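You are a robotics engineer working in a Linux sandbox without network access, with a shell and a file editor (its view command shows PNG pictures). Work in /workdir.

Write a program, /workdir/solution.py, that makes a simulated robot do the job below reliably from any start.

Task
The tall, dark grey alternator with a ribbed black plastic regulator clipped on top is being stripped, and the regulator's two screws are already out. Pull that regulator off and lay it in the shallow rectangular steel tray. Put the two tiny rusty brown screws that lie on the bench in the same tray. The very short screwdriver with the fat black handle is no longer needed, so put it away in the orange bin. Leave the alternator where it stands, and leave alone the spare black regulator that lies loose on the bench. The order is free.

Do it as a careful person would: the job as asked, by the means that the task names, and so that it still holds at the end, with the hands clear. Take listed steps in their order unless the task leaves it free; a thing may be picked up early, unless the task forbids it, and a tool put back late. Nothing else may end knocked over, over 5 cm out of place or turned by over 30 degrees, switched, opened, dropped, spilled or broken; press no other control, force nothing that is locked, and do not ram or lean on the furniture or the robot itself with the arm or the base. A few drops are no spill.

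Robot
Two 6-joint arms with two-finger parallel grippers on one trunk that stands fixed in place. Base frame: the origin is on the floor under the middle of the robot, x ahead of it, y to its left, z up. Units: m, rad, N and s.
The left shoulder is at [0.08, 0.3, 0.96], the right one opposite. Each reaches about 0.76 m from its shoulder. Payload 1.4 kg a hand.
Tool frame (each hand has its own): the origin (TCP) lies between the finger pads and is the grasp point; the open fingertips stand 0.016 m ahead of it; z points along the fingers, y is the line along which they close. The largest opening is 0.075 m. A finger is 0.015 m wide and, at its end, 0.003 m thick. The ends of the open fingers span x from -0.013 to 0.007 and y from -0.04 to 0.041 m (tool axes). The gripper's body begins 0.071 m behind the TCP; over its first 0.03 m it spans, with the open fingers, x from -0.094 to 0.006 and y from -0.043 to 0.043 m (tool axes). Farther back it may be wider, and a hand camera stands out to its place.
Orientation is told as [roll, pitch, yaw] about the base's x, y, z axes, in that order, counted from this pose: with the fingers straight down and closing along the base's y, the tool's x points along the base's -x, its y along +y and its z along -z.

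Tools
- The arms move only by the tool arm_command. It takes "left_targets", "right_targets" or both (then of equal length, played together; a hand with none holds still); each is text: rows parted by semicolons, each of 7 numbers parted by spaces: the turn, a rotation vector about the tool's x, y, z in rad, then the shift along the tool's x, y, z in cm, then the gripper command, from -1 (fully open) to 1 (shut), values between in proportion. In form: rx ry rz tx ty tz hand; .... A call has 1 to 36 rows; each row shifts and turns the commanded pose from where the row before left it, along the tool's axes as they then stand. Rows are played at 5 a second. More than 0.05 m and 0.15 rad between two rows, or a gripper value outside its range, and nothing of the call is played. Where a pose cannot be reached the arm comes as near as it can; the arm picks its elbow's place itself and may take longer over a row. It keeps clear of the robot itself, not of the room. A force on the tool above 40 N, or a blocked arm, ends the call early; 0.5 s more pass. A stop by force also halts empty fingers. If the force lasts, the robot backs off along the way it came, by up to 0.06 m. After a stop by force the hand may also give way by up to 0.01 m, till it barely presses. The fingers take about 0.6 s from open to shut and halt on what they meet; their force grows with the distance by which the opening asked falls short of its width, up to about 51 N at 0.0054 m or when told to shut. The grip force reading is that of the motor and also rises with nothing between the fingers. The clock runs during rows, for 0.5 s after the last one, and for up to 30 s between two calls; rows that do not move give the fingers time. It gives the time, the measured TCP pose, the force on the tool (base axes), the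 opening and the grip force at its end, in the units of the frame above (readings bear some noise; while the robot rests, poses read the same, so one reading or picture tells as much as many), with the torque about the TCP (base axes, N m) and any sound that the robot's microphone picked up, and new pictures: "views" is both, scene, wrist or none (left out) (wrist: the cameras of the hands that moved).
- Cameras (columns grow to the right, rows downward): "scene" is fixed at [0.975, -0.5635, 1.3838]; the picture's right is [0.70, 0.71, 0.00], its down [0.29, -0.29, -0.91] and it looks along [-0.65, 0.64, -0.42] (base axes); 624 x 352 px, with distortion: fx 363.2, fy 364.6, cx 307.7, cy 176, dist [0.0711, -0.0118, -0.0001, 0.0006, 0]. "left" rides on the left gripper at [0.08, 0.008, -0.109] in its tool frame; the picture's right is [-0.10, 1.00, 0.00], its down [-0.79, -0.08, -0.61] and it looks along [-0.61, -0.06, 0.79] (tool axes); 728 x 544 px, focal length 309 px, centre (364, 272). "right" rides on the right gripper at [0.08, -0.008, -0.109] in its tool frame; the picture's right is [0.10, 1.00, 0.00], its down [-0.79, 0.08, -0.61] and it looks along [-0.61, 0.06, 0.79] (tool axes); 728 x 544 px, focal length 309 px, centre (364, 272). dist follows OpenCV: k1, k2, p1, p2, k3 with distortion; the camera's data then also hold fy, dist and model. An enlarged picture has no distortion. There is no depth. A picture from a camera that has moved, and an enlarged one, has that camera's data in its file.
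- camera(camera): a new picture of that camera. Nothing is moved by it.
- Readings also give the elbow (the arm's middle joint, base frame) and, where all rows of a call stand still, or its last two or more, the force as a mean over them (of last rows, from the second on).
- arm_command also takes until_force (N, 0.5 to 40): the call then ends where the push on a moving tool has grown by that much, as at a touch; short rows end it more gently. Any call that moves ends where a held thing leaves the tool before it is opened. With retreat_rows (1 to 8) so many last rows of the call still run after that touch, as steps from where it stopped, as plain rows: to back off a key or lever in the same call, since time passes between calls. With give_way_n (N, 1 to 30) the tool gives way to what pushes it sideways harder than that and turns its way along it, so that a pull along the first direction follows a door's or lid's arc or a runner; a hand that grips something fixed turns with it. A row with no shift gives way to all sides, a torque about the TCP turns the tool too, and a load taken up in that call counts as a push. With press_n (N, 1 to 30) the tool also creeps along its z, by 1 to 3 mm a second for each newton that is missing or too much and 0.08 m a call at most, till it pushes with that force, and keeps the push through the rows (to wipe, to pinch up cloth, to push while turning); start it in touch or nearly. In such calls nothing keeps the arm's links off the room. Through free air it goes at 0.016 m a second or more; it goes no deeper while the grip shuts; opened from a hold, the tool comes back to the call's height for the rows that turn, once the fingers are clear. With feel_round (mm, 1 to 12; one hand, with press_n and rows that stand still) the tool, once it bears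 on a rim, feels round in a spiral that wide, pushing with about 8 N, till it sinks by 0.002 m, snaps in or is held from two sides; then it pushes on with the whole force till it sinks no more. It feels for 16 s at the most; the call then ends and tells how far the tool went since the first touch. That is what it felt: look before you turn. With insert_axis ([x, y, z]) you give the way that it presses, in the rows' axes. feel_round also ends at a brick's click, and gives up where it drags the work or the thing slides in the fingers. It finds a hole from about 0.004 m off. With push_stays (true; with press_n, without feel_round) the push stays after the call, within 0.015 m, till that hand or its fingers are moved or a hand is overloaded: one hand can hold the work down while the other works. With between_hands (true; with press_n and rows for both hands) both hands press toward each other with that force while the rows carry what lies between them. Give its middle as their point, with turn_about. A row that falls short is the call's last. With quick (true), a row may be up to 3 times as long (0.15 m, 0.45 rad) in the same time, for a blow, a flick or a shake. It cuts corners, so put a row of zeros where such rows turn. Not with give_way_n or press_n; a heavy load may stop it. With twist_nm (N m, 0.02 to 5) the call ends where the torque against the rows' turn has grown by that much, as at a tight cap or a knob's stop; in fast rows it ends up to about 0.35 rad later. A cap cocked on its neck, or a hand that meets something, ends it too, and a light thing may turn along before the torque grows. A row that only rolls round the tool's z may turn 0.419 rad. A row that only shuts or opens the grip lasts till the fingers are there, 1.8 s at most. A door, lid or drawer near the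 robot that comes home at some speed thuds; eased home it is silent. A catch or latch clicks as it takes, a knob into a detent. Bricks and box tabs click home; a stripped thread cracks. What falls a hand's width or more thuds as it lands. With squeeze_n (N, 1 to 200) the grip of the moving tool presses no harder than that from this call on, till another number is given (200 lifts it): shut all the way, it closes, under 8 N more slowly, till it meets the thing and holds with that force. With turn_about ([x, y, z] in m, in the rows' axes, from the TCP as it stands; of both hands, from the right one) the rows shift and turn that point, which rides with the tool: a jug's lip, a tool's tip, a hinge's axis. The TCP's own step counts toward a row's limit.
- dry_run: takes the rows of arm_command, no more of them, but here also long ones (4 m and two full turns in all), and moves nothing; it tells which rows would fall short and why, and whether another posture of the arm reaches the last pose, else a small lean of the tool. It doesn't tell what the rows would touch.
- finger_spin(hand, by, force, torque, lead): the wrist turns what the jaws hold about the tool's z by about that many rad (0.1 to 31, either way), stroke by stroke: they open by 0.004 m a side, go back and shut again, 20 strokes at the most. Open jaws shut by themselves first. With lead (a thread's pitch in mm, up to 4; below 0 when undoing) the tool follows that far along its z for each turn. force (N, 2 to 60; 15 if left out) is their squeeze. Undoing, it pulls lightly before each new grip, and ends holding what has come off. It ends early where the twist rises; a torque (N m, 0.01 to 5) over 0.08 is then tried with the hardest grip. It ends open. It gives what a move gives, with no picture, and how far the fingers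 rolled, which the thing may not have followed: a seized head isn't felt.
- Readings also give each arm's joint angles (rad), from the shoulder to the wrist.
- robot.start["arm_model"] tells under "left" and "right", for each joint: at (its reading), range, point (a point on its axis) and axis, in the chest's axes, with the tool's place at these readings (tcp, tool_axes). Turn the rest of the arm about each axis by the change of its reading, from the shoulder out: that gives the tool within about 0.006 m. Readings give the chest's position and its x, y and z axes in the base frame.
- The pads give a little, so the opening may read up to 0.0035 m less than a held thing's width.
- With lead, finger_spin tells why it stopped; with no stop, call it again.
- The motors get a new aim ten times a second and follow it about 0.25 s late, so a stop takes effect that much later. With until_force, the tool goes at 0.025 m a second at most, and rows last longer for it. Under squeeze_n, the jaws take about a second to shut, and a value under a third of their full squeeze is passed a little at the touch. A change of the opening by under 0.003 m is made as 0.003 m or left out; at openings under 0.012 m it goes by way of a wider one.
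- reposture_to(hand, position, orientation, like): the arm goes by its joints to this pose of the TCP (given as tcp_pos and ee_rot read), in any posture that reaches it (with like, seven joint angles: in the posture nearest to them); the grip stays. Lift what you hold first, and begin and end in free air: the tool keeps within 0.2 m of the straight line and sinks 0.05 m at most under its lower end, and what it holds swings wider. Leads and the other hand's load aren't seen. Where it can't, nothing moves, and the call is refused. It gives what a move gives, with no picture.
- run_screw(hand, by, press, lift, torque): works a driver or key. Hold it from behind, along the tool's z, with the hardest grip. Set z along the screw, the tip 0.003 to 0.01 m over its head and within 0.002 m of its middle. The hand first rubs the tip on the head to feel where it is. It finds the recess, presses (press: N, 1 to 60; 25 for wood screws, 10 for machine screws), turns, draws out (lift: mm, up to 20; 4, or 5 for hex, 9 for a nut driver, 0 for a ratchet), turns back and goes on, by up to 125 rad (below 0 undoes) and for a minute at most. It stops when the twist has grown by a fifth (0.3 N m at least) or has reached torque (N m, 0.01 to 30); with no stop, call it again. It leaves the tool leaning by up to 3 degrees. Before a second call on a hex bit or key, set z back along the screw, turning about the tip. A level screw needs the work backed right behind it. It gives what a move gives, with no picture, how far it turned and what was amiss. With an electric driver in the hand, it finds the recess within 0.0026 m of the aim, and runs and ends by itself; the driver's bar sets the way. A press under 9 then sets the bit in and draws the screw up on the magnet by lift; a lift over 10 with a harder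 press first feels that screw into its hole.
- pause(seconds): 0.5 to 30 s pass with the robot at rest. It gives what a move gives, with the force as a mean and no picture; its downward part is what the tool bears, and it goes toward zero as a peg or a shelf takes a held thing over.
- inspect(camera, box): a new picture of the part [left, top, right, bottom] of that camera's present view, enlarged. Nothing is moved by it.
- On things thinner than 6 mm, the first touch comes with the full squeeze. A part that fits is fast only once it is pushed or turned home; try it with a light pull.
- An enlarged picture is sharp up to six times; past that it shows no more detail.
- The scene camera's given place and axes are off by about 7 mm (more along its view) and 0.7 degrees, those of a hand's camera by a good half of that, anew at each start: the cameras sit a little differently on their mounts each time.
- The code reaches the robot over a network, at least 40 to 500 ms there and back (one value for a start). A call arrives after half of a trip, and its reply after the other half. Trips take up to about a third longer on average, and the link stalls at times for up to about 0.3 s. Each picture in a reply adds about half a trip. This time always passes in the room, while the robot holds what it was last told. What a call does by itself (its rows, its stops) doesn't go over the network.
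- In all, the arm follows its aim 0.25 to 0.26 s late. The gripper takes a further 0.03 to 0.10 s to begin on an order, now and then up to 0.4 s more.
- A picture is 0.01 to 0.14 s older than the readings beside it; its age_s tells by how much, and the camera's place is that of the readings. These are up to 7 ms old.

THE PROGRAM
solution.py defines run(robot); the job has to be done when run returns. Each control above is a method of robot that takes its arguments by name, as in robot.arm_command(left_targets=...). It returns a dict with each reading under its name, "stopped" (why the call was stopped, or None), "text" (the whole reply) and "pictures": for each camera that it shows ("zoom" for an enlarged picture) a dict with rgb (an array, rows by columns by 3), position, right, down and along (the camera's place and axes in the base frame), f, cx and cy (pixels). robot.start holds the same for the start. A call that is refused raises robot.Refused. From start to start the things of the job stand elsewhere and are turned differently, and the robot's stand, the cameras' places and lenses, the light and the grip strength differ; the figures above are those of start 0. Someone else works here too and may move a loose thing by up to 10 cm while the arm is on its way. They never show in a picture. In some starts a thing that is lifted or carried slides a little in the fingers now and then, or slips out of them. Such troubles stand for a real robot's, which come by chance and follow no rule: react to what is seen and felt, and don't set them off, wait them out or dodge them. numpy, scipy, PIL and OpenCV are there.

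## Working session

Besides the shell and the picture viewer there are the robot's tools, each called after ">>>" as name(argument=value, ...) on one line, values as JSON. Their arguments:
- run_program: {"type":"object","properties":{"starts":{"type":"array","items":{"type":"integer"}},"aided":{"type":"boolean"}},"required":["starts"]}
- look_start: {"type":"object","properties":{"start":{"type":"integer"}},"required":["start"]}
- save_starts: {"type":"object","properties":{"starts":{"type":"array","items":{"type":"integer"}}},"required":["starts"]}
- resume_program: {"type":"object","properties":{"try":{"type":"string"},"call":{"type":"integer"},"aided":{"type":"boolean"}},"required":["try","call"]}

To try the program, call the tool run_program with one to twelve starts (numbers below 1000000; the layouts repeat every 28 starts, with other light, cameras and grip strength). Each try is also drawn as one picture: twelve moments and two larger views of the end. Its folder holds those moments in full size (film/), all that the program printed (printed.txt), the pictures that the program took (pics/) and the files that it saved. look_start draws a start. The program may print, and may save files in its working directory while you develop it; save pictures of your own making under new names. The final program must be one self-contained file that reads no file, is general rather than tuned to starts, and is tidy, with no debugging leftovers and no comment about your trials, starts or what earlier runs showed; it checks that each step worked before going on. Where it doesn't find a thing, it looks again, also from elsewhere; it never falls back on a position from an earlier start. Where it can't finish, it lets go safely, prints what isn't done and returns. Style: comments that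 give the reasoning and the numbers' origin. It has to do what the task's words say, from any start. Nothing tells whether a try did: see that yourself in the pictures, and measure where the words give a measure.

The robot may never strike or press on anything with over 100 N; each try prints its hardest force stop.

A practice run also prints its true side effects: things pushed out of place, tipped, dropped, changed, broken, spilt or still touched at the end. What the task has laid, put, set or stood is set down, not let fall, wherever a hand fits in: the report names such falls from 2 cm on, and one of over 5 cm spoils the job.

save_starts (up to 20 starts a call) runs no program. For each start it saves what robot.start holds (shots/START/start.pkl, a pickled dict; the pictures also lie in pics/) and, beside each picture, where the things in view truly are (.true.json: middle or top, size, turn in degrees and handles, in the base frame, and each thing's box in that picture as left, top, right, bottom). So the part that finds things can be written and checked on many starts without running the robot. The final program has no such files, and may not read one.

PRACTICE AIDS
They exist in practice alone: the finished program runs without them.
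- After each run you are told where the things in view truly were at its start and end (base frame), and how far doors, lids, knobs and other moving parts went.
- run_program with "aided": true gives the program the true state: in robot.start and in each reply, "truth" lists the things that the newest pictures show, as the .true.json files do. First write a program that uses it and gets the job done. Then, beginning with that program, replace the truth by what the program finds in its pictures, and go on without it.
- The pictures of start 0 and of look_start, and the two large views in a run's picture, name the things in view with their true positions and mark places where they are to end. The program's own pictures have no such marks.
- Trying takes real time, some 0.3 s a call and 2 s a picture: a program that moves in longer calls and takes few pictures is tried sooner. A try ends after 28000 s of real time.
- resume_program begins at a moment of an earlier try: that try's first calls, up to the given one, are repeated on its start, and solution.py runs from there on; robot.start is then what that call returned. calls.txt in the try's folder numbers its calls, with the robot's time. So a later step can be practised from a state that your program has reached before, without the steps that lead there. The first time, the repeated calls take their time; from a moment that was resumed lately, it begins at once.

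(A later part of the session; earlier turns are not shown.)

```bash
cd /workdir && cat src/i_job.py
```

```text
# ---------------------------------------------------------------- the job

# What a look from the front misses: behind the near walls, and on either side of the alternator.
NOOKS = [(TRAY, (-0.065, 0, 0)), (BIN, (-0.04, 0, 0)), (ALTERNATOR, (0.04, -0.12, 0)),
         (ALTERNATOR, (0.04, 0.12, 0))]
SPARE = 0.010  # the fingers open by so much to let go
HARMLESS_FALL = 0.045  # a part that falls into its place from higher up is laid down anew
ATTEMPTS = 10  # rounds of looking and acting for one part; the screwdriver needs three at best


def bearing(hand, point):
    return np.arctan2(*(point[:2] - hand.chain.shoulder[:2])[::-1])


class Load:
    """What a hand holds, as points from its fingertips in the tool's axes."""

    def __init__(self, part, form, pose, stance, width):
        """The jaws have lined the thing up with themselves and centred it, but left its pitch."""
        axes, swing = tool_axes(stance), np.cos(pose[3] - stance[3])
        ahead, pitch = np.sign(swing), np.arctan2(np.sin(pose[4]), np.cos(pose[4]) * abs(swing))
        self.part, self.width, self.flip = part, width, np.arccos(ahead)
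        self.lean = stance[4] - ahead * pitch  # at which it is level
        self.origin = (pose[:3] - stance[:3]) @ axes * (1, 0, 1)
        lined_up = posed(pose, stance[3] + self.flip, pitch, ahead * stance[5])
        self.body, blade = (self.origin + turned(points, lined_up) @ axes
                            for points in (form.body, form.blade))
        self.points, self.middle = np.r_[self.body, blade], self.body.mean(0)

    def resting(self, x, y, floor, heading, lean):
        """The stance in which it rests on this floor with its middle at x, y."""
        axes = tool_axes(posed((x, y, floor), heading, lean))
        xy = (x, y) - axes[:2] @ self.middle
        return posed((*xy, floor - (self.body @ axes[2]).min()), heading, lean)

    def pose_below(self, stance, bench):
        xy = stance[:2] + tool_axes(stance)[:2] @ self.origin
        return posed((*xy, bench + self.part.height), stance[3] + self.flip)


class Job:
    def __init__(self, robot):
        self.hands = [Hand(robot, side) for side in ("left", "right")]
        self.room = None
        self.laid = set()  # the parts that came down gently and were not touched since
        self.touched = False  # has a hand gone for a part in this round?

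    def prepare(self):
        """Look over the bench, calibrate the arms on it, and note where things seem to be."""
        for hand in self.hands:  # up and back from the bench's edge first
            hand.move(posed((0.33, hand.stance[1], hand.chain.points[1, 2] + 0.02), 0, 10 * DEG))
        shots = {hand: survey(hand) for hand in self.hands}
        for hand in self.hands:
            hand.find_fingers(shots[hand])
        spots = calibrate(self.hands, [(hand, *shot) for hand in shots for shot in shots[hand]])
        for hand in self.hands:
            grey = colour_at([hand.view(*shot) for shot in shots[hand]], spots)
            # No channel is dimmed, so that overexposed white stays white.
            hand.balance, hand.home = grey.max() / grey, hand.stance
        self.room = Room(spots, [hand.view(*shot) for hand in self.hands for shot in shots[hand]])
        log('bench %.4f' % self.room.bench)
        for thing in (TRAY, BIN, SEATED, SCREWDRIVER, *SCREWS):
            found = thing.find(self.room.views, WHOLE_BENCH, self.room, proof=0.7)
            if found:
                self.room.note(thing, found[0])
        for thing in (SEATED, BIN, TRAY):  # the hands do not go down before these are known
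            if thing not in self.room.poses:
                self.locate(thing)
        self.room.first_poses = dict(self.room.poses)

    # ------------------------------------------------------------ moving

    def hand_for(self, point):
        """The hand that holds something, or else the nearer one; the one on the tray's side
        counts as 12 cm nearer, since most of the work is its own."""
        tray = self.room.poses.get(TRAY, np.zeros(3))

        def way(shoulder):
            return distance(shoulder, point[:3]) - 0.12 * (shoulder[1] * tray[1] > 0)

        return min(self.hands, key=lambda hand: (hand.load is None, way(hand.chain.shoulder)))

    @staticmethod
    def shape(hand, opening=0):
        points = gripper_points(max(opening, hand.reading.opening))
        return points if hand.load is None else np.r_[points, hand.load.points]

    def check_hold(self, hand, stopped):
        """The fingers go on shutting when a load slips out, so the opening tells of it."""
        if hand.load is not None and stopped:
            hand.set_opening(0)  # time for the fingers to shut, if they are empty
        if hand.load is not None and hand.reading.opening < 0.3 * hand.load.width:
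            load, hand.load = hand.load, None
            self.room.poses[load.part] = load.pose_below(hand.stance, self.room.bench)
            lowest = hand.stance[2] + (load.body @ tool_axes(hand.stance)[2]).min()
            if lowest - self.room.bench < HARMLESS_FALL:
                self.laid.add(load.part)
            hand.set_opening(0.02)  # the fingers may have caught an end of it
            raise Trouble(f"the {load.part.name} slipped out of the fingers")

    def step(self, hand, stance, speed):
        """One straight move; sag and friction leave the hand 22 mm off at the worst."""
        stopped = hand.move(stance, speed)["stopped"]
        log('   step', hand.side, np.r_[stance[:3] * 1e3, stance[3:] / DEG], (hand.stance - stance)[:3] * 1e3, '%.1f' % (hand.reading.opening * 1e3), hand.reading.force)
        self.check_hold(hand, stopped)
        if stopped or distance(hand.stance[:3], stance[:3]) > 0.03:
            raise Trouble(f"the {hand.side} hand was held up")

    def travel(self, hand, goal):
        for stance in Route(self.room, hand, goal, self.shape(hand)).corners():
            self.step(hand, stance, 0.12 if hand.load is None else 0.08)

    def park(self, but=None):
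        for hand in self.hands:
            away = distance(hand.stance[:3], hand.home[:3]) > 0.03
            if away and hand is not but and hand.load is None:
                self.travel(hand, hand.home)

    def go_in(self, hand, stance, start):
        """From the start of the way in to its end, gently; returns what is missing of it."""
        if distance(hand.stance[:2], start[:2]) > 0.004:
            self.step(hand, start, 0.04)
        # A flat way leads under an overhang, where a few mm of height count: it is crept all along.
        back, stopped = unit(start[:3] - stance[:3]), None
        if back[2] > 0.6:  # friction alone reads up to 15 N
            stopped = hand.move(stance + posed(0.008 * back), 0.04, until_force=18)["stopped"]
        miss = stance[:3] - hand.stance[:3] if stopped else hand.creep(stance)
        self.check_hold(hand, stopped)
        return miss

    # ------------------------------------------------------------ looking

    def look_at(self, point):
        """Pictures of a place from three sides, each as steep as the arm's reach allows. The hand
        stays short of the alternator's shaft: the back of the bench is full of tall things."""
        room, hand, views = self.room, self.hand_for(point), []
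        farthest = room.posts[ALTERNATOR][0][0] if ALTERNATOR in room.posts else room.front + 0.08
        self.park(but=hand)
        for side in np.array([30, 0, -30]) * DEG * np.sign(hand.stance[1] - point[1]):
            heading = bearing(hand, point) - side
            options = [(0.03 * lean + 0.1 * way + 0.02 * abs(askew),
                        backed_off(posed(point, heading + askew, lean), way))
                       for way, askew, lean in grid((0.11, 0.14, 0.18, 0.22),
                                                    np.arange(-20, 21, 10) * DEG,
                                                    np.arange(10, 61, 5) * DEG)]
            options = [(cost + 0.02 * room.obscured(stance[:3] + tool_axes(stance) @ CAMERA, point),
                        stance) for cost, stance in options if stance[0] < farthest]
            stance, _ = room.choose([hand], options, self.shape(hand, WIDEST),
                                    lambda s: raised(s, -0.025))
            if stance is not None:
                self.travel(hand, stance)
                if hand.load is None and hand.reading.opening < 0.04:  # they are in the view
                    hand.set_opening(WIDEST)
                views.append(hand.look())
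        for box in (TRAY, BIN):
            if views and box in room.poses and distance(room.poses[box][:2], point[:2]) < 0.16:
                for pose in box.find(views, around(room.poses[box], 0.2), room, proof=1.6)[:1]:
                    room.note(box, pose)
        return views

    def spot(self, forms, lead):
        """Look at one place; returns the form of a thing that fits best there, or None. A good
        match that lies well aside gets a look of its own, and the two looks are rated together."""
        views = []
        for _ in range(2):
            views += self.look_at(lead)
            found = [(rating / form.least_rating, form, pose) for form in forms if views
                     for rating, pose in form.rated(views, around(lead), self.room)]
            proof, form, pose = max(found, key=lambda entry: entry[0], default=(0, None, lead))
            if proof < 0.75 or distance(pose[:3], lead[:3]) < 0.04:
                break
            lead = pose
        if proof < 1:
            return None
        self.room.note(form, pose)
        return form

    def leads(self, forms):
        """Places to look at: where the thing was and the nooks near that, what a new look round
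        suggests, and the other nooks."""
        room = self.room
        last = [room.poses[form] for form in forms if form in room.poses][:1]
        nooks = [placed([offset], room.poses[thing])[0, :2] for thing, offset in NOOKS
                 if thing in room.poses and isinstance(forms[0], Part)]
        nooks = [np.r_[xy, room.bench + forms[0].height] for xy in nooks]
        near = [bool(last) and distance(nook[:2], last[0][:2]) < 0.12 for nook in nooks]
        yield from last + [nook for nook, is_near in zip(nooks, near) if is_near]
        self.park()
        room.views = [hand.view(*shot) for hand in self.hands if hand.load is None
                      for shot in survey(hand)]
        yield from forms[0].find(room.views, WHOLE_BENCH, room, proof=0.5)[:2]
        if len(forms) > 1:
            yield from room.newly_black(room.views, Chart(*WHOLE_BENCH, 3 * MM))[:3]
        yield from (nook for nook, is_near in zip(nooks, near) if not is_near)

    def locate(self, *forms):
        """Find a thing in one of the forms that it may have now; returns that form."""
        for lead in self.leads(forms):
            form = self.spot(forms, lead)
            if form:
                return form
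        raise Trouble(f"the {forms[0].name} was not found")

    def locate_regulator(self):
        poses = self.room.poses
        if not any(form in poses for form in LOOSE):
            return self.locate(SEATED)
        form, place = (REGULATOR, REGULATOR) if REGULATOR in self.laid else (CROOKED, SEATED)
        return place in poses and self.spot([form], poses[place]) or self.locate(*LOOSE)

    def moved_box(self, view):
        """A container that this view plainly shows in a new place, or None."""
        for box in (TRAY, BIN):
            found = box.find([view], around(self.room.poses[box], 0.2), self.room, proof=2)
            if found and not alike(found[0], self.room.poses[box], 0.014):
                return box
        return None

    def confirm(self, hand, thing):
        """A last look from the start of the way in: is the thing still there? So flat a view tells
        little of a small thing's distance, so it only corrects the pose sideways."""
        view, pose = hand.look(), self.room.poses[thing]
        if view.place[2] < pose[2] + 0.01:  # behind flat fingers the camera sees nothing of it
            return True
        if isinstance(thing, Container):
            found = thing.find([view], around(pose, 0.2), self.room)
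            return bool(found) and alike(found[0], pose, 0.008)
        if self.moved_box(view):
            return False
        if isinstance(thing, (Screw, MountedRegulator)):
            view = hand.zoom(view, pose[:3], 0.05)
        ray = unit(pose[:3] - view.place)
        across = unit(np.cross(ray, UP))
        for seen in thing.find([view], around(pose, 0.08), self.room, proof=0.6):
            miss = seen[:3] - pose[:3]
            if np.linalg.norm(np.cross(miss, ray)) < 0.007 and np.linalg.norm(miss) < 0.02:
                log('   sideways %.1f' % (miss @ across * 1e3))
                self.room.note(thing, pose + posed(miss @ across * across))
                return True
        return False

    def approach(self, hand, thing, plan, way_in):
        """Go to the start of the way in, and again if things have moved; returns the stance."""
        poses, unmoved = self.room.poses, False
        for _ in range(4):
            self.park(but=hand)
            before, stance = dict(poses), plan()
            if stance is None:
                raise Trouble(f"the {hand.side} hand finds no room at the {thing.name}")
            self.travel(hand, way_in(stance))
            if unmoved or self.confirm(hand, thing):
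                return moved_along(stance, before[thing], poses[thing])
            if self.locate(*forms_of(thing)) is not thing:
                break
            unmoved = all(alike(before[t], poses[t], 0.008) for t in (thing, TRAY, BIN))
        raise Trouble(f"the {thing.name} does not keep still")

    # ------------------------------------------------------------ picking up and laying down

    def way_in(self, form, stance):
        return (BIN if self.room.holds(BIN, form) else form).way_in(stance)

    def grasp(self, hand, form):
        """The opening and the stance of the grip with the most room, or None."""
        room, pose, found = self.room, self.room.poses[form], []
        way_in = functools.partial(self.way_in, form)
        leeway = [ALTERNATOR if isinstance(form, MountedRegulator) else form], 3 * MM
        for rank, (opening, points) in enumerate(form.grips):
            # Nothing else may come between the fingers, and neither of them below the bench.
            between = grid((0,), np.linspace(-1, 1, 17) * opening / 2, (0,))
            jaws = np.r_[gripper_points(opening), between, between + (-0.03, 0, -0.03)]
            options = [(cost, raised(stance, max(0, room.bench - stance[2] + np.abs(
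                tool_axes(stance)[2, :2]) @ (0.005, opening / 2))))
                       for cost, stance in form.grasps(pose, opening, points, bearing(hand, pose))]
            stance, merit = room.choose([hand], options, jaws, way_in, *leeway)
            if stance is not None:
                found.append((merit - 0.005 * rank, opening, stance))
                if merit > CLEAR - 0.005:  # no later grip can beat it
                    break
        return max(found, key=lambda entry: entry[0])[1:] if found else None

    def pick(self, hand, part, form):
        """Grip and lift a part; the opening shows whether the fingers have it."""
        def plan():
            opening, stance = self.grasp(hand, form) or (hand.reading.opening, None)
            hand.set_opening(opening)
            return stance

        stance = self.approach(hand, form, plan, functools.partial(self.way_in, form))
        top, opening, self.touched = self.way_in(form, stance), hand.reading.opening, True
        if np.abs(self.go_in(hand, stance, top)).max() > 0.006:
            trouble = "met something"
        else:
            hand.set_opening(0, form.sink, squeeze_n=form.squeeze)
            log('  grip %.1f' % (hand.reading.opening * 1e3), hand.reading.force)
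            width = hand.reading.opening
            trouble = f"shut to {width / MM:.1f} mm"
            if form.widths[0] < width < form.widths[1]:
                hand.load = Load(part, form, self.room.poses[form], hand.stance, width)
                self.room.clear_away(part)
                self.laid.discard(part)
                if self.lift(hand, stance, top, form.lift_speed):
                    return
                hand.load, trouble = None, "could not lift"
            hand.set_opening(opening)
        self.room.snags.append(stance)
        self.step(hand, top, 0.05)
        raise Trouble(f"the fingers {trouble} at the {form.name}")

    def rake(self, screw):
        """Draw a screw out from under the alternator, where open fingers do not fit. Shut and
        tilted, they reach in behind it from the side."""
        room, shape, options = self.room, gripper_points(0), []
        for heading, lean, tilt in grid(np.arange(-30, 91, 5), np.arange(0, 36, 5),
                                        np.outer((1, -1), (20, 35, 46, 52, 58)).flat) * DEG:
            x, _, z = tool_axes(posed(UP, 0, lean, tilt)) @ shape[shape[:, 2] > -0.03].T
            behind = 0.010 - x[z < z.min() + 0.01].min()  # half the screw and 4 mm to spare
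            foot = posed((*room.poses[screw][:2], room.bench), heading, lean, tilt)
            options.append((0, shifted(foot, behind, 0.003 * np.sign(tilt), MM - z.min())))

        def ways(stance):
            """In from the side, and the stroke toward the robot."""
            return (shifted(stance, 0, -0.03 * np.sign(stance[5]), 0.01),
                    shifted(stance, -0.028, 0, 0))

        (stance, _), hand = max(((room.choose([hand], options, shape, ways, [screw]), hand)
                                 for hand in self.hands), key=lambda entry: entry[0][1])
        if stance is None:
            raise Trouble("no hand gets at the screw")
        side, end = ways(stance)
        self.park(but=hand)
        hand.set_opening(0)
        self.travel(hand, side)
        for goal in (side, stance, end):
            hand.creep(goal)
        room.note(screw, room.poses[screw] + (end - stance) / 2)
        self.step(hand, ways(end)[0], 0.04)

    def lift(self, hand, stance, top, speed):
        """Straight up if there is room, as the way in may begin beyond the bench's edge."""
        path = np.linspace(stance, raised(stance, top[2] - stance[2]), 5)
        gaps = [self.room.clearance(point, self.shape(hand)) for point in path]
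        if min(gaps) > min(gaps[0], 0.008) - MM and hand.reaches(path[-1]):
            top = path[-1]
        stopped = hand.move(top, speed)["stopped"]
        log('   lift', (hand.stance - top)[:3] * 1e3, '%.1f' % (hand.reading.opening * 1e3), hand.reading.force)
        self.check_hold(hand, stopped)
        return distance(hand.stance[:3], top[:3]) < 0.022

    def let_go(self, hand, stance, top):
        """Lower the load till it rests, open a little, and draw back."""
        lowest = [(p @ tool_axes(stance)[2]).min() for p in (hand.load.points, hand.load.body)]
        if self.go_in(hand, stance, top)[2] < -0.02 - np.ptp(lowest):  # a blade may touch first
            self.room.snags.append(stance)
            self.step(hand, top, 0.05)
            raise Trouble(f"the {hand.load.part.name} met something on its way down")
        self.release(hand, top)

    def release(self, hand, top):
        self.room.note(hand.load.part, hand.load.pose_below(hand.stance, self.room.bench))
        hand.load = None
        hand.set_opening(min(hand.reading.opening + SPARE, WIDEST))
        self.step(hand, top, 0.05)

    @staticmethod
    def leans(load):
        """Options (cost, lean) to lay a load down; at another lean it lands on one end."""
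        tips = [(abs(wrap(change, np.pi)), load.lean + change)
                for change in np.arange(-180, 180, 5) * DEG]
        return [(load.part.tip_cost * tip, lean) for tip, lean in tips
                if 0 < lean < 72 * DEG and tip < load.part.most_tip + DEG]

    def lay_in(self, hand, box):
        """Set the load down at the place in the container that has the most room."""
        def plan():
            pose, floor = self.room.poses[box], self.room.bench + box.floor
            options = [(cost + more, hand.load.resting(*placed([(x, y, 0)], pose)[0, :2], floor,
                                                       pose[3] + heading, lean))
                       for cost, x, y, heading in hand.load.part.places
                       for more, lean in self.leans(hand.load)]
            shape = self.shape(hand, hand.reading.opening + SPARE)
            for short in (0, 0.005, 0.01):  # where the hand does not fit, it lets go just above
                higher = [(cost, raised(stance, short)) for cost, stance in options]
                stance, _ = self.room.choose([hand], higher, shape, box.way_in)
                if stance is not None:
                    return stance
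            return None

        stance = self.approach(hand, box, plan, box.way_in)
        part = hand.load.part
        self.let_go(hand, stance, box.way_in(stance))
        self.laid.add(part)

    def free_places(self, load, toward):
        """Options (cost, stance) to lay a load on bare bench, well away from its edge."""
        room, chart, options = self.room, Chart(*SHARED_BENCH, 2 * MM), []
        bare = room.bare_bench(chart)
        footprint = grid(np.arange(-15, 40, 3), np.arange(-24, 25, 3), (0,)) * MM
        for heading in np.arange(-50, 51, 10) * DEG:
            pattern = footprint @ turn([0, 0, -heading])
            covered = 1 - chart.correlate(bare, pattern, 1 / len(pattern))
            for i, j in np.argwhere(covered[::2, ::2] < 0.08) * 2:
                point = np.r_[chart.xy[i, j], room.bench]
                inland = room.inland(point)
                if inland > 0.016 and room.beside_boxes(point) > 0:
                    cost = (0.05 * covered[i, j] + 0.002 * abs(heading)
                            + 0.3 * max(0, 0.03 - inland) + 0.05 * distance(point[:2], toward[:2]))
                    options += [(cost + 0.01 * abs(lean - load.lean),
                                 load.resting(*point, heading, lean))
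                                for lean in np.array([26, 32, 38, 44]) * DEG]
        return options

    def lay_on_bench(self, hands, toward):
        """The first hand lays its load where all these hands reach it."""
        hand, part = hands[0], hands[0].load.part
        above = functools.partial(raised, height=0.03)
        for _ in range(3):
            stance, _ = self.room.choose(hands, self.free_places(hand.load, toward),
                                         self.shape(hand, part.grips[0][0]), above)
            if stance is None:
                break
            self.travel(hand, above(stance))
            moved = self.moved_box(hand.look())
            if not moved:
                return self.let_go(hand, stance, above(stance))
            self.locate(moved)
        raise Trouble(f"there is no free place for the {part.name}")

    # ------------------------------------------------------------ the steps

    def advance(self, part):
        """Look where the part is and bring it one stage on; True once it is seen in its place."""
        room = self.room
        taker = min(self.hands, key=lambda h: distance(h.chain.shoulder, room.poses[part.box][:3]))
        hand = next((hand for hand in self.hands if hand.load is not None), None)
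        if hand is None:
            form = self.locate_regulator() if part is REGULATOR else self.locate(*forms_of(part))
            inside = room.holds(part.box, form)
            if inside and part in self.laid:
                return True
            near = self.hand_for(room.poses[form])
            hand = next((hand for hand in sorted(self.hands, key=lambda h: h is not near)
                         if self.grasp(hand, form) is not None), None)
            if hand is None:
                if inside:  # it fell in, and where the fingers cannot set it right
                    return True
                if part not in SCREWS:
                    raise Trouble(f"no hand gets at the {form.name}")
                self.rake(part)
                return False
            self.pick(hand, part, form)
        if hand is taker:
            self.lay_in(hand, part.box)
        else:  # neither arm reaches both ends of the bench
            self.lay_on_bench([hand, taker], room.poses[part.box])
        return False

    def unload(self, hand):
        """Get rid of a load without letting it fall: on bare bench, or else on what is below."""
        try:
            self.lay_on_bench([hand], hand.stance)
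        except Trouble:
            if hand.load is not None:
                top = hand.stance
                hand.move(np.r_[top[:2], self.room.bench, top[3:]], 0.025, until_force=15)
                self.release(hand, top)

    def put_away(self, part):
        """Returns None when it is done, or else what stood in the way."""
        troubles = []
        for _ in range(ATTEMPTS):
            log('==', part.name)
            try:
                if self.advance(part):
                    return None
            except Trouble as trouble:
                log('TROUBLE', trouble)
                troubles.append(str(trouble))
                # A grip can be tried another way; other trouble that comes twice will stay.
                if troubles.count(troubles[-1]) == (4 if "fingers" in troubles[-1] else 2):
                    break
        for hand in self.hands:
            if hand.load is not None:
                self.unload(hand)
        return troubles[-1] if troubles else "it was not seen there"


def run(robot):
    # The screws go first: they lie on the only free strip of the bench, where the screwdriver
    # changes hands and where a falling regulator would hit them.
    parts = (*SCREWS, SCREWDRIVER, REGULATOR)
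    job, undone = Job(robot), dict.fromkeys(parts, "it was not begun")
    try:
        job.prepare()
        # Laid things may be moved too. So the screws are checked before the regulator joins them,
        # and all is looked over until a round passes in which nothing had to be touched.
        for order in ((*SCREWS, SCREWDRIVER, *SCREWS, REGULATOR), parts, parts):
            job.touched = False
            for part in order:
                undone[part] = job.put_away(part)
            if not job.touched:
                break
        job.park()
    except Trouble as trouble:
        print(f"Stopped: {trouble}.")
    for part, reason in undone.items():
        if reason:
            print(f"Not done: the {part.name} into the {part.box.name}: {reason}.")
```

```bash
cd /workdir && cat src/g_things.py
```

```text
# ---------------------------------------------------------------- finding things
# Shapes are in mm, as measured in calibrated hand pictures.

def mirrored(half):
    return list(half) + [(x, -y, z) for x, y, z in half[::-1]]


def arc(x, y, z, radius, first, last):
    return [(x + radius * np.cos(a), y + radius * np.sin(a), z)
            for a in np.linspace(first, last, 1 + int((last - first) / 15)) * DEG]


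def rim(length, width, corner):
    x, y = length / 2 - corner, width / 2 - corner
    loop = mirrored(arc(x, y, 0, corner, 0, 90) + arc(-x, y, 0, corner, 90, 180))
    return loop + loop[:1]


def block(length, width, bottom, top):
    """Points all over a block about the origin."""
    ends = [(-length / 2, length / 2, -width / 2, width / 2, z) for z in (bottom, top)]
    return filled(wedge(*ends), 8) * MM


def alike(pose, other, tolerance):
    """A turn counts by how far it moves a point 50 mm from the origin."""
    swing = distance(*turned([(0.05, 0, 0)], [pose, other]))
    return max(distance(pose[:3], other[:3]), swing) < tolerance


def around(point, radius=0.16):
    """An area that still holds a thing after someone has moved it by 10 cm."""
    return point[:2] - radius, point[:2] + radius


def showing(views, pose):
    """The nearest few views that have this place in sight."""
    spots = pose[:3] + grid((-0.03, 0, 0.03), (-0.03, 0, 0.03), (0,))
    views = [view for view in views if view.sees(spots).mean() > 0.3]
    return sorted(views, key=lambda v: distance(v.place, pose[:3]) - v.sees(spots).mean())[:5]


def colour_at(views, points):
    """The usual colour that the views show at these points."""
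    seen = [sample(v.rgb, v.pixels(points))[v.sees(points) > 0.5] for v in views]
    return np.median(np.concatenate(seen + [[(128, 128, 128)]]), 0)


class Thing:
    """Something to be found. Its least rating lies between what it gets and what clutter gets."""
    posts = ()  # upright cylinders that it takes up: x, y, radius, bottom and top over the bench
    period = np.pi  # it looks the same after this turn
    chart_step, least_views = 2 * MM, 1

    def candidates(self, views, chart, room, last):
        """Poses with their ratings: a sweep over all places and yaws, then a fit of the best."""
        guesses = self.sweep(views, chart, room) + ([] if last is None else [last])
        found = []
        for pose in guesses:
            best = showing([v for v in views if not room.hidden(v.place, pose, 0.012)], pose)
            if len(best) >= min(len(views), self.least_views):
                pose, rating = self.fit(best, pose, room)
                found.append((pose, rating - self.doubt(pose, room)))
        return found

    def doubt(self, pose, room):
        """What speaks against this pose, as so much less rating."""
        return 0

    def rated(self, views, area, room):
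        """The poses in this area at which the thing may be with their ratings, the best first."""
        last, found = room.poses.get(self), []
        for pose, rating in self.candidates(views, Chart(*area, self.chart_step), room, last):
            ahead = 0 if last is None else last[3]
            pose = posed(pose, ahead + wrap(pose[3] - ahead, self.period), *pose[4:])
            # Where it was before, less proof will do.
            unmoved = last is not None and alike(pose, last, 0.012)
            if room.inland(pose) > -0.008:
                found.append((rating * (1.5 if unmoved else 1), pose))
        found.sort(key=lambda entry: -entry[0])
        log('  find', self.name, len(views), ' | '.join('%.2f %s %s' % (r, np.round(p[:3] * 1e3).astype(int), np.round(p[3:] / DEG).astype(int)) for r, p in found[:3]))
        return found

    def find(self, views, area, room, proof=1.0):
        return [pose for rating, pose in self.rated(views, area, room)
                if rating > proof * self.least_rating]


class EdgedThing(Thing):
    """A thing that is known by its edges and by a colour."""
    least_rating = 0.15
    attitudes, yaw_step = [(0, 0, 0)], 4 * DEG  # the sweep's rise in mm, pitch and roll in degrees
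    steps = posed((2 * MM, 2 * MM, 0), 2 * DEG)  # how the fit moves it

    def sweep(self, views, chart, room):
        """The outline is laid over the charts' edges, in layers of 6 mm, at every place and yaw."""
        z = room.bench + self.height
        field = functools.cache(lambda level: chart.edges(views, z + level))

        def rate(pose):
            points = placed(self.outline.points, pose)
            tx, ty, tz = turned(self.outline.tangents, pose).T
            levels = np.round((points[:, 2] - z) / 0.006) * 0.006
            weights = np.array([tx * tx - ty * ty, -2 * tx * ty])  # 0 for upright edges
            return sum(chart.correlate(field(level)[..., i], points[levels == level],
                                       weights[i, levels == level])
                       for level in set(levels[np.abs(tz) < 0.9]) for i in (0, 1))

        guesses = []
        for rise, pitch, roll in self.attitudes:
            poses = [posed((0, 0, z + rise * MM), yaw, pitch * DEG, roll * DEG)
                     for yaw in np.arange(0, self.period, self.yaw_step)]
            guesses += [pose for pose in chart.best_poses(rate, poses, 30) if self.has_colour(
                showing(views, pose), pose)][:2 + 3 // len(self.attitudes)]
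        return guesses

    def fit(self, views, pose, room):
        """The nearest pose whose edges lie on those in the pictures, and how well they do."""
        for blur in (2, 1):
            pose, rating = climb(lambda p: self.outline.match(views, p, blur), pose,
                                 self.steps * blur / 2, 3)
        # Stripes and clutter match just as well a little to the side; the thing itself does not.
        aside = [posed(at, *pose[3:]) for at in placed(grid((-7, 7), (-7, 7), (0,)) * MM, pose)]
        return pose, rating - max(0, self.outline.match(views, aside, 1).mean())


class Container(EdgedThing):
    """Known by the outer and the inner edge of its rim; the measures are in mm."""
    floor = 0.003  # over the bench

    def __init__(self, name, length, width, height, wall, corner, has_colour):
        rims = [rim(length - 2 * d, width - 2 * d, max(0, corner - d)) for d in (0, wall)]
        self.outline = Outline([np.array(line) * MM for line in rims], 4 * MM)
        self.name, self.has_colour = name, has_colour
        self.size, self.height = np.array([length, width]) * MM, height * MM

    def way_in(self, stance):
        return raised(stance, self.height + CLEAR + DROOP)


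def is_black(views, points):
    colour = colour_at(views, points)
    return colour.max() < 130 and np.ptp(colour) < 30


def is_grey(views, pose):
    colour = colour_at(views, placed(grid((-50, 0, 50), (-30, 0, 30), (0,)) * MM, pose))
    return colour.min() > 0.65 * colour.max()


def is_orange(views, pose):
    red, green, blue = colour_at(views, placed(grid((-60, 0, 60), (-30, 0, 30), (0,)) * MM, pose))
    return red > 2 * blue and green > 1.3 * blue and green > 0.3 * red


TRAY = Container("steel tray", 149, 100, 21, 2, 10, is_grey)
BIN = Container("orange bin", 166, 99, 68, 2.5, 0, is_orange)


# ---------------------------------------------------------------- the parts to be put away

class Part(Thing):
    """A thing to be picked up. It has: body, points all over it; grips, each an opening of the
    fingers and points on it that they may go round, the best grip first; widths, what a good grip
    may read; box, where it belongs; and places, the options (cost, x, y, heading) for its middle
    in that box."""
    squeeze, sink = 200, 0  # N, here no limit; and how far the hand goes down as it shuts
    depths = (0.007, 0.003)  # the fingertips go so far past the point of the grip
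    most_tip, tip_cost = 30 * DEG, 0.011  # how far from level it may be laid down; cost per rad
    blade = np.zeros((0, 3))  # points where it may or may not stick out further
    lift_speed, run_up = 0.05, 0.04  # the way in begins clear of the thickest part, the handle

    def grasps(self, pose, opening, points, bearing):
        """Options (cost, stance) across the long axis; a loose thing lines up as the jaws shut.
        Tilted, or with their very tips, the fingers get at a thing that lies by a wall."""
        options, body, axis = [], placed(self.body, pose), turned([(1, 0, 0)], pose)[0]
        for swing, tilt in grid(np.arange(0, 360, 10), np.arange(-30, 31, 15)) * DEG:
            heading, roll = wrap(pose[3] + swing), np.sign(np.cos(swing)) * pose[5] + tilt
            askew = abs(np.arcsin(axis @ tool_axes(posed(pose, heading, 0, roll))[:, 1]))
            if abs(wrap(heading - bearing)) > 110 * DEG or askew > 41 * DEG:
                continue
            for (point, at), lean, depth in itertools.product(
                    zip(points, placed(points, pose)), np.arange(6, 63, 6) * DEG, self.depths):
                stance = backed_off(posed(at, heading, lean, roll), -depth)
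                x, y, z = ((body - stance[:3]) @ tool_axes(stance)).T
                between = (z < 0) & (0.83 * z - 0.007 < x) & (x < 0.007)  # the fingers' outline
                spare = opening / 2 - np.abs(y[between]).max(initial=0)
                if spare > 1.5 * MM:
                    options.append((0.03 * askew + 0.01 * abs(tilt) + 0.004 * abs(roll)
                                    + 0.01 * abs(lean - 30 * DEG) + 0.5 * (self.depths[0] - depth)
                                    + 0.2 * distance(point, points.mean(0)) + max(0, 0.005 - spare),
                                    stance))
        return options

    def way_in(self, stance):
        """Along the fingers, but flat ones too come from a little above."""
        along = tool_axes(posed(stance, stance[3], min(stance[4], 72 * DEG), stance[5]))[:, 2]
        return stance - posed(self.run_up * along)


class Screw(Part):
    """A 10 mm head on a short shank, known by its colour; it stands on the shank or lies."""
    name, height, least_rating, chart_step = "screw", 0.008, 0.6, MM
    body, posts = block(10, 10, -8, 4), np.array([(0, 0, 6, 0, 16)]) * MM
    grips, widths, squeeze, box = [(0.024, None)], (0.002, 0.014), 30, TRAY
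    most_tip, tip_cost, sink = 70 * DEG, 0.005, 0.005  # the fingertips sweep along the bench
    # At the tray's near end, which leaves the rest of it to the regulator.
    places = [(0.1 * (abs(x + 0.047) + abs(abs(y) - 0.02)) + 0.004 * abs(heading), x, y, heading)
              for x, y, heading in grid(np.arange(-55, -34, 4) * MM, np.arange(-28, 29, 4) * MM,
                                        np.arange(-30, 41, 10) * DEG)]

    @staticmethod
    def rustiness(colours, step):
        """1 where a chart shows a screw's colour: darker and yellower than what is round it, with
        red over green over blue by some 10 % each. Leads, bin and copper are far more vivid."""
        own = np.log(cv2.GaussianBlur(colours, (0, 0), 1.2 * MM / step) + 8)
        around = np.log(cv2.medianBlur(colours.astype(np.uint8), 2 * round(0.016 / step) + 1) + 8.0)
        red, yellow = own[..., 0] - own[..., 1], own[..., 1] - own[..., 2]
        cues = [(around - own).mean(2) / 0.25, (yellow - around[..., 1] + around[..., 2]) / 0.035,
                (red + 0.01) / 0.03, (0.24 - red) / 0.06, (0.22 - yellow) / 0.06,
                (0.45 - np.ptp(around, axis=2)) / 0.1]
        return np.clip(cues, 0, 1).prod(0)

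    def candidates(self, views, chart, room, last):
        """Screw-sized rusty spots, but for those on the other things; lying, it is half as high.
        In the tray less proof will do: its floor is clean, and its wall may hide half of it."""
        return [(pose, rating * (1.6 if room.beside_boxes(pose) < 0 else 1))
                for height in (self.height, self.height / 2)
                for pose, rating in self.spots(views, chart, room.bench + height)
                if not room.taken(pose[:3], but=[self])]

    def spots(self, views, chart, z):
        rust, ranges = np.zeros((2, len(views), *chart.xy.shape[:2]), np.float32)
        for i, view in enumerate(views):
            (colour,), (shown,) = chart.colours([view], z)
            ranges[i] = np.where(shown, np.linalg.norm(chart.xy - view.place[:2], axis=2), np.inf)
            if shown.any():
                colour[~shown] = np.median(colour[shown], 0)  # the black fingers are no background
                rust[i] = self.rustiness(colour, chart.step) * shown
        nearest = np.sort(ranges, 0)[:4]  # more views, from further off, would only blur it
        rust = (rust * (ranges <= nearest[-1])).sum(0) / len(nearest)
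        ring = np.array(arc(0, 0, 0, 13, 0, 345)) * MM  # larger brown things reach out to here
        rating = cv2.GaussianBlur(rust, (0, 0), 2.5 * MM / chart.step)
        rating -= 2 * chart.correlate(rust, ring, 1 / len(ring))
        return [(posed((*chart.xy[i, j], z)), rating[i, j])
                for i, j in chart.peaks(rating, 10, 0.006)]

    def grasps(self, pose, opening, points, bearing):
        """From any side, and under the alternator with flat fingers. It goes to the middle of the
        pads, as any of their edges would shoot it off like a cherry stone."""
        options, middle = [], np.array([-0.004, 0, -0.007])  # in tool axes, from the fingertips
        angles = grid(np.arange(-90, 91, 10), np.arange(15, 90, 6), (-25, 0, 25)) * DEG
        for askew, lean, tilt in angles:
            stance = posed(pose, bearing + askew, lean, tilt)
            options.append((0.004 * abs(askew) + 0.006 * lean + 0.015 * abs(tilt),
                            stance - posed(tool_axes(stance) @ middle)))
        return options


class Screwdriver(Part):
    """Known by its handle: a black rod with round ends on a paler ground. The origin is the
    handle's middle; x points to the blade. That is hard to see, so both ends get room for it."""
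    name, height, period, least_rating = "screwdriver", 0.016, 2 * np.pi, 0.35
    body = np.array([(x, y, z) for x in np.linspace(-30, 32, 11) for y, z, _ in
                     arc(0, 0, 0, np.interp(x, (20, 32), (15.5, 7)), 0, 345)[::2]]) * MM
    blade = block(118, 4, -2, 2)
    posts = np.array([(x, 0, 14 if abs(x) < 30 else 9, 0, 34) for x in range(-54, 55, 12)]) * MM
    grips = [(0.042, grid((-10, 0, 10), (-3, 0, 3), (0,)) * MM),
             (0.020, grid((42, 45, 48), (-3, 0, 3), (0,)) * MM)]  # the blade stands off any wall
    widths, depths, most_tip, box = (0.004, 0.036), (0.011, 0.005), 90 * DEG, BIN
    places = [(0.02 * abs(x + 0.015), x, 0, 0) for x in np.arange(-20, 21, 4) * MM]
    steps = posed((3 * MM, 3 * MM, 0), 4 * DEG)
    # Points all round its silhouette: the share of the way to an end, and the outward direction.
    loop = np.array([(end, end * np.cos(a), np.sin(a)) for end in (-1, 1)
                     for a in np.linspace(-90, 90, 15) * DEG]
                    + [(at, 0, side) for side in (-1, 1) for at in np.linspace(-0.9, 0.9, 15)])

    def sweep(self, views, chart, room):
        # Inside the handle all views see black; on each side of it some view sees the ground.
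        light = chart.lightest(views, room, self.height)
        inside = grid(np.arange(-26, 27, 4), (-10, -5, 0, 5, 10), (0,)) * MM
        sides = np.array_split(Outline([np.array(rim(92, 50, 24)) * MM], 3 * MM).points, 4)

        def rate(pose):
            within, *beside = (chart.correlate(light, turned(points, pose), 1 / len(points))
                               for points in (inside, *sides))
            return np.min(beside, 0) - within

        poses = [posed((0, 0, room.bench + self.height), yaw) for yaw in np.arange(0, 180, 8) * DEG]
        return chart.best_poses(rate, poses, 10)

    def contrast(self, view, poses, width, room):
        """For each pose and point of the loop: 1 where it is far darker inside than outside, and
        whether the view shows that point."""
        axis, ray = turned([(1, 0, 0)], poses), unit(poses[:, None, :3] - view.place)
        side = unit(np.cross(axis, ray))
        share, along, across = self.loop.T[..., None]
        outward = along * np.cross(ray, side) + across * side
        # The handle is 64 mm long, with edges rounded by 8 mm, and 30 mm thick give or take 3.
        radial = outward - (outward * axis).sum(-1, keepdims=True) * axis
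        radial /= np.linalg.norm(radial, axis=-1, keepdims=True) + 0.1
        points = poses[:, None, :3] + (24 * share * axis + 7.7 * radial + 8 * outward) * MM
        offsets = (1.5 * MM + width * np.array([0, 0.5, 1]).reshape(3, 1, 1, 1)) * outward
        out, inner = (sample(view.light, view.pixels(points + s * offsets)) for s in (1, -1))
        shown = view.sees(points + offsets[2]) * view.sees(points - offsets[2]) > 0.9
        shown &= ~room.walled_off(view.place, points + offsets[1])
        shown &= ~room.against_alternator(view, points + offsets[1])  # that is as dark
        return np.tanh(2 * (out - inner)).mean(0), shown

    def match(self, views, poses, width, room):
        ratings = []
        for view in views:
            steps, shown = self.contrast(view, poses, width, room)
            # Other black things fill a part of the outline; only the handle has no weak stretch.
            weakest = np.sort(np.where(shown, steps, 1))[:, :15].mean(1)
            # A glimpse does not count in full.
            usual = (steps * shown).sum(1) / np.maximum(shown.sum(1), 40)
            ratings.append(np.minimum(usual, (usual + weakest) / 2))
        # From some sides it is hidden, or stands against other black things.
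        return np.average(np.sort(ratings, 0)[::-1][:3], 0, (2, 2, 1)[:len(views)])

    def fit(self, views, pose, room):
        for width in (6 * MM, 3 * MM):
            pose, rating = climb(lambda poses: self.match(views, poses, width, room), pose,
                                 self.steps * width / (6 * MM), 2)
        if rating < self.least_rating / 2:
            return pose, rating

        def score(poses):
            return self.match(views, poses, 3 * MM, room) + self.blade_match(views, poses, room)

        # Half hidden, the handle leaves its yaw open by some 20 degrees; the blade settles that.
        fan = np.array([posed(pose, pose[3] + flip + swing, np.cos(flip) * pose[4])
                        for flip, swing in grid((0, 180), np.arange(-24, 25, 1.5)) * DEG])
        pose, _ = climb(score, fan[score(fan).argmax()], self.steps / 3, 2)
        plain = max(0, self.blade_match(views, pose[None], room)[0] - 0.07)  # beyond mere chance
        return pose, self.match(views, pose[None], 3 * MM, room)[0] + plain

    @staticmethod
    def blade_match(views, poses, room):
        """How plain both edges of the 6 mm blade are; it counts less than half the handle. Lines
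        that go on beyond its tip, like those of the bench's edge, do not count."""
        axis, ratings = turned([(1, 0, 0)], poses), []
        middle = poses[:, None, :3] + np.r_[36:51:2, 66:81:2][:, None] * MM * axis
        for view in views:
            edges = middle + np.multiply.outer((-2.8 * MM, 2.8 * MM),
                                               unit(np.cross(axis, middle - view.place)))
            match = view.edge_match(edges, axis, 1) * ~room.walled_off(view.place, edges)
            blade, beyond = (half.mean(2).min(0) for half in np.split(match, 2, axis=2))
            ratings.append(blade - np.maximum(beyond, 0))
        return 0.45 * np.mean(ratings, 0)

    def doubt(self, pose, room):
        """It does not reach into another thing by more than the models' errors. Whatever else
        looked like it in the first pictures is a shadow or clutter."""
        doubt = max(0, -0.004 - room.gap(placed(self.body, pose), but=DRIVER_FORMS)) / 0.03
        first, views = room.first_poses.get(SCREWDRIVER, pose), showing(room.first_views, pose)
        if distance(first[:3], pose[:3]) > 0.03 and views:
            doubt += max(0, self.match(views, pose[None], 4 * MM, room)[0])
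        return doubt


class FallenScrewdriver(Screwdriver):
    """After a fall it may lean on a rim or stand in a gap. It is then told from the clutter by
    being black where nothing was."""
    name, least_rating, least_views, chart_step = "fallen screwdriver", 0.4, 2, 3 * MM
    steps, run_up = posed((3 * MM, 3 * MM, 3 * MM), 8 * DEG, 8 * DEG), 0.09  # past its upper end

    def sweep(self, views, chart, room):
        guesses = super().sweep(views, chart, room)[:4]
        for point in room.newly_black(views, chart)[:4]:
            ray = unit(point - min(views, key=lambda view: distance(view.place, point)).place)
            trials = grid(np.arange(-24, 25, 8), np.arange(0, 180, 18), np.arange(-72, 91, 18))
            poses = np.array([posed(point + way * ray, yaw, pitch)
                              for way, yaw, pitch in trials * (MM, DEG, DEG)])
            ratings = self.match(showing(views, point) or views, poses, 8 * MM, room)
            guesses += list(poses[np.argsort(-ratings)[:2]])
        return guesses

    def doubt(self, pose, room):
        """It neither floats nor sinks into the bench by more than the fit's error."""
        body = placed(self.body, pose)
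        gap = min(body[:, 2].min() - room.bench, max(0, room.gap(body, but=DRIVER_FORMS)))
        return super().doubt(pose, room) + max(0, abs(gap) - 0.008) / 0.03


class Regulator(EdgedThing, Part):
    """The regulator, right way up on the bench or in the tray. The origin is on its body's top,
    where that is widest; x points to its round cap, which goes over the alternator's shaft."""
    name, height, period, least_rating = "regulator", 0.018, 2 * np.pi, 0.27
    steps = posed((2 * MM, 2 * MM, 1.5 * MM), 2 * DEG)
    posts = np.array([(x, 0, 20, 0, 30) for x in (-8, 15, 40)]) * MM
    grips = [(opening * MM, np.array([point]) * MM)  # by its body, its socket or its cap
             for opening, point in ((58, (2, 0, -5)), (34, (-22, 0, -7)), (48, (47, 0, -8)))]
    widths, box = (0.009, 0.046), TRAY
    places = [(0.1 * abs(x - 0.018) + 0.1 * abs(y) + 0.01 * abs(heading), x, y, heading)
              for x, y, heading in grid(np.arange(-22, 27, 4) * MM, np.arange(-12, 13, 6) * MM,
                                        np.arange(-10, 21, 10) * DEG)]
    edges = [mirrored([(14, 12, 0), (14, 19.3, 0), (0, 21, 0), (-15.3, 11.8, 0), (-15.3, 9.3, 0),
                       (-28, 9.3, 0)]),  # body and socket
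             mirrored([(-28, 9.3, 0), (-28, 9.3, -10.5)]),  # the socket's mouth
             mirrored([(11.5, 12, 0.9), (-6.5, 12, 0.9)]),  # the ribbed plate
             arc(44.5, 0, 11.8, 14, 0, 360),  # the cap, and then two metal strips
             *[[(18, y, 6.8), (30, y, 6.8)] for y in (-6.6, -3.8, 3.8, 6.6)]]
    body = np.r_[block(86, 19, -16, 0) + (0.015, 0, 0), block(20, 38, -16, 0) + (0.004, 0, 0),
                 block(24, 26, -16, 12) + (0.044, 0, 0),  # with its cap and its two ears
                 block(12, 60, -16, -12) + (0.024, 0, 0)]

    def __init__(self):
        self.outline = Outline([np.array(line) * MM for line in self.edges], 1.5 * MM)

    def has_colour(self, views, pose):
        return is_black(views, placed(grid((-20, -10, 44), (-5, 5), (0,)) * MM, pose))

    def doubt(self, pose, room):
        """What lay here in the first pictures already is the spare one."""
        views = showing(room.first_views, pose)
        return 1 if views and self.fit(views, pose, room)[1] > 0.6 * self.least_rating else 0


class MountedRegulator(Regulator):
    """The regulator on the alternator. At that height the spare one cannot match."""
    name, height, least_rating, lift_speed = "regulator on the alternator", 0.141, 0.2, 0.025
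    posts, doubt, grips, widths = (), Thing.doubt, Regulator.grips[:1], (0.036, 0.046)

    def has_colour(self, views, pose):
        """The alternator's body, under the cap, is about as dark."""
        under = placed(grid((14, 44, 74), (-30, 0, 30), (-100, -70, -40)) * MM, pose)
        return super().has_colour(views, pose) and is_black(views, under)

    def grasps(self, pose, opening, points, bearing):
        """By the body's two sides, as upright as the arm's reach allows."""
        point = placed([(0.008, 0, -0.010)], pose)[0]
        return [(0.01 * lean, posed(point, wrap(pose[3] + flip), lean, np.cos(flip) * pose[5]))
                for flip, lean in grid((0, 180), np.arange(36, 72, 2)) * DEG]

    def way_in(self, stance):
        """Straight up: the shaft stands 20 mm deep in the cap, and the arm may sag by as much."""
        return raised(stance, 0.048)


class CrookedRegulator(MountedRegulator):
    """If it slips during the pull, it sinks back, or its cap comes to lie on top of the shaft."""
    attitudes = [(0, 0, 0), (6, 0, 0), (5, 12, 0)]
    steps = posed((2 * MM, 2 * MM, 1.5 * MM), 2 * DEG, 3 * DEG, 3 * DEG)


class FallenRegulator(Regulator):
    """After a fall it may lean on the tray's rim or on the alternator."""
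    name, height, least_rating, steps = "fallen regulator", 0.021, 0.3, CrookedRegulator.steps * 2
    attitudes = [(0, 0, 0), (0, 12, 0), (10, -8, 0), (8, 28, 0)] + [
        (rise, pitch, side * roll) for rise, roll in ((5, 22), (9, 45), (18, 45))
        for pitch in (0, 16) for side in (1, -1)]
    yaw_step, chart_step = 8 * DEG, 3 * MM


class UpturnedRegulator(FallenRegulator):
    """It may land on its back; the origin is then on its underside."""
    edges = [mirrored([(30, 8, 0), (14, 8, 0), (14, 19, 0), (0, 21, 0), (-17, 11.8, 0)]),  # body
             mirrored([(-17, 8, -5.5), (-28, 8, -5.5)]),  # socket
             *[arc(43, 0, 2, radius, 0, 360) for radius in (10.5, 14)],  # the hollow cap
             *[arc(24, y, 1.2, radius, 0, 360) for y in (-23, 23) for radius in (3, 6.5)]]  # bushes
    body = (0, 0, -0.016) - Regulator.body * (-1, 1, 1)


class Alternator(Thing):
    """Its pose is that of the regulator on it."""
    height = MountedRegulator.height
    # Its drum, which rounds off to the pulley that it stands on; the shaft or cap; the regulator's
    # socket; a lug with its web; and four bolts' bosses.
    posts = np.array([(44.5, 0, radius, bottom, top) for radius, bottom, top in
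                      ((67, 34, 148), (61, 28, 34), (54, 23, 28), (32, 0, 23), (30, 148, 156))]
                     + [(-19, 0, 13, 120, 144), (-39, -39.5, 12, 35, 59), (-22, -31, 15, 35, 59)]
                     + [(44.5 + 70 * np.cos(a), 70 * np.sin(a), 8, 44, 100)
                        for a in np.arange(29, 360, 90) * DEG]) * MM


ALTERNATOR, SCREWS = Alternator(), (Screw(), Screw())
SCREWDRIVER, REGULATOR = Screwdriver(), Regulator()
SEATED, CROOKED = MountedRegulator(), CrookedRegulator()
# The forms in which one and the same thing may turn up.
DRIVER_FORMS = SCREWDRIVER, FallenScrewdriver()
LOOSE = REGULATOR, UpturnedRegulator(), FallenRegulator()


def forms_of(thing):
    return next((forms for forms in (DRIVER_FORMS, LOOSE) if thing in forms), (thing,))
```

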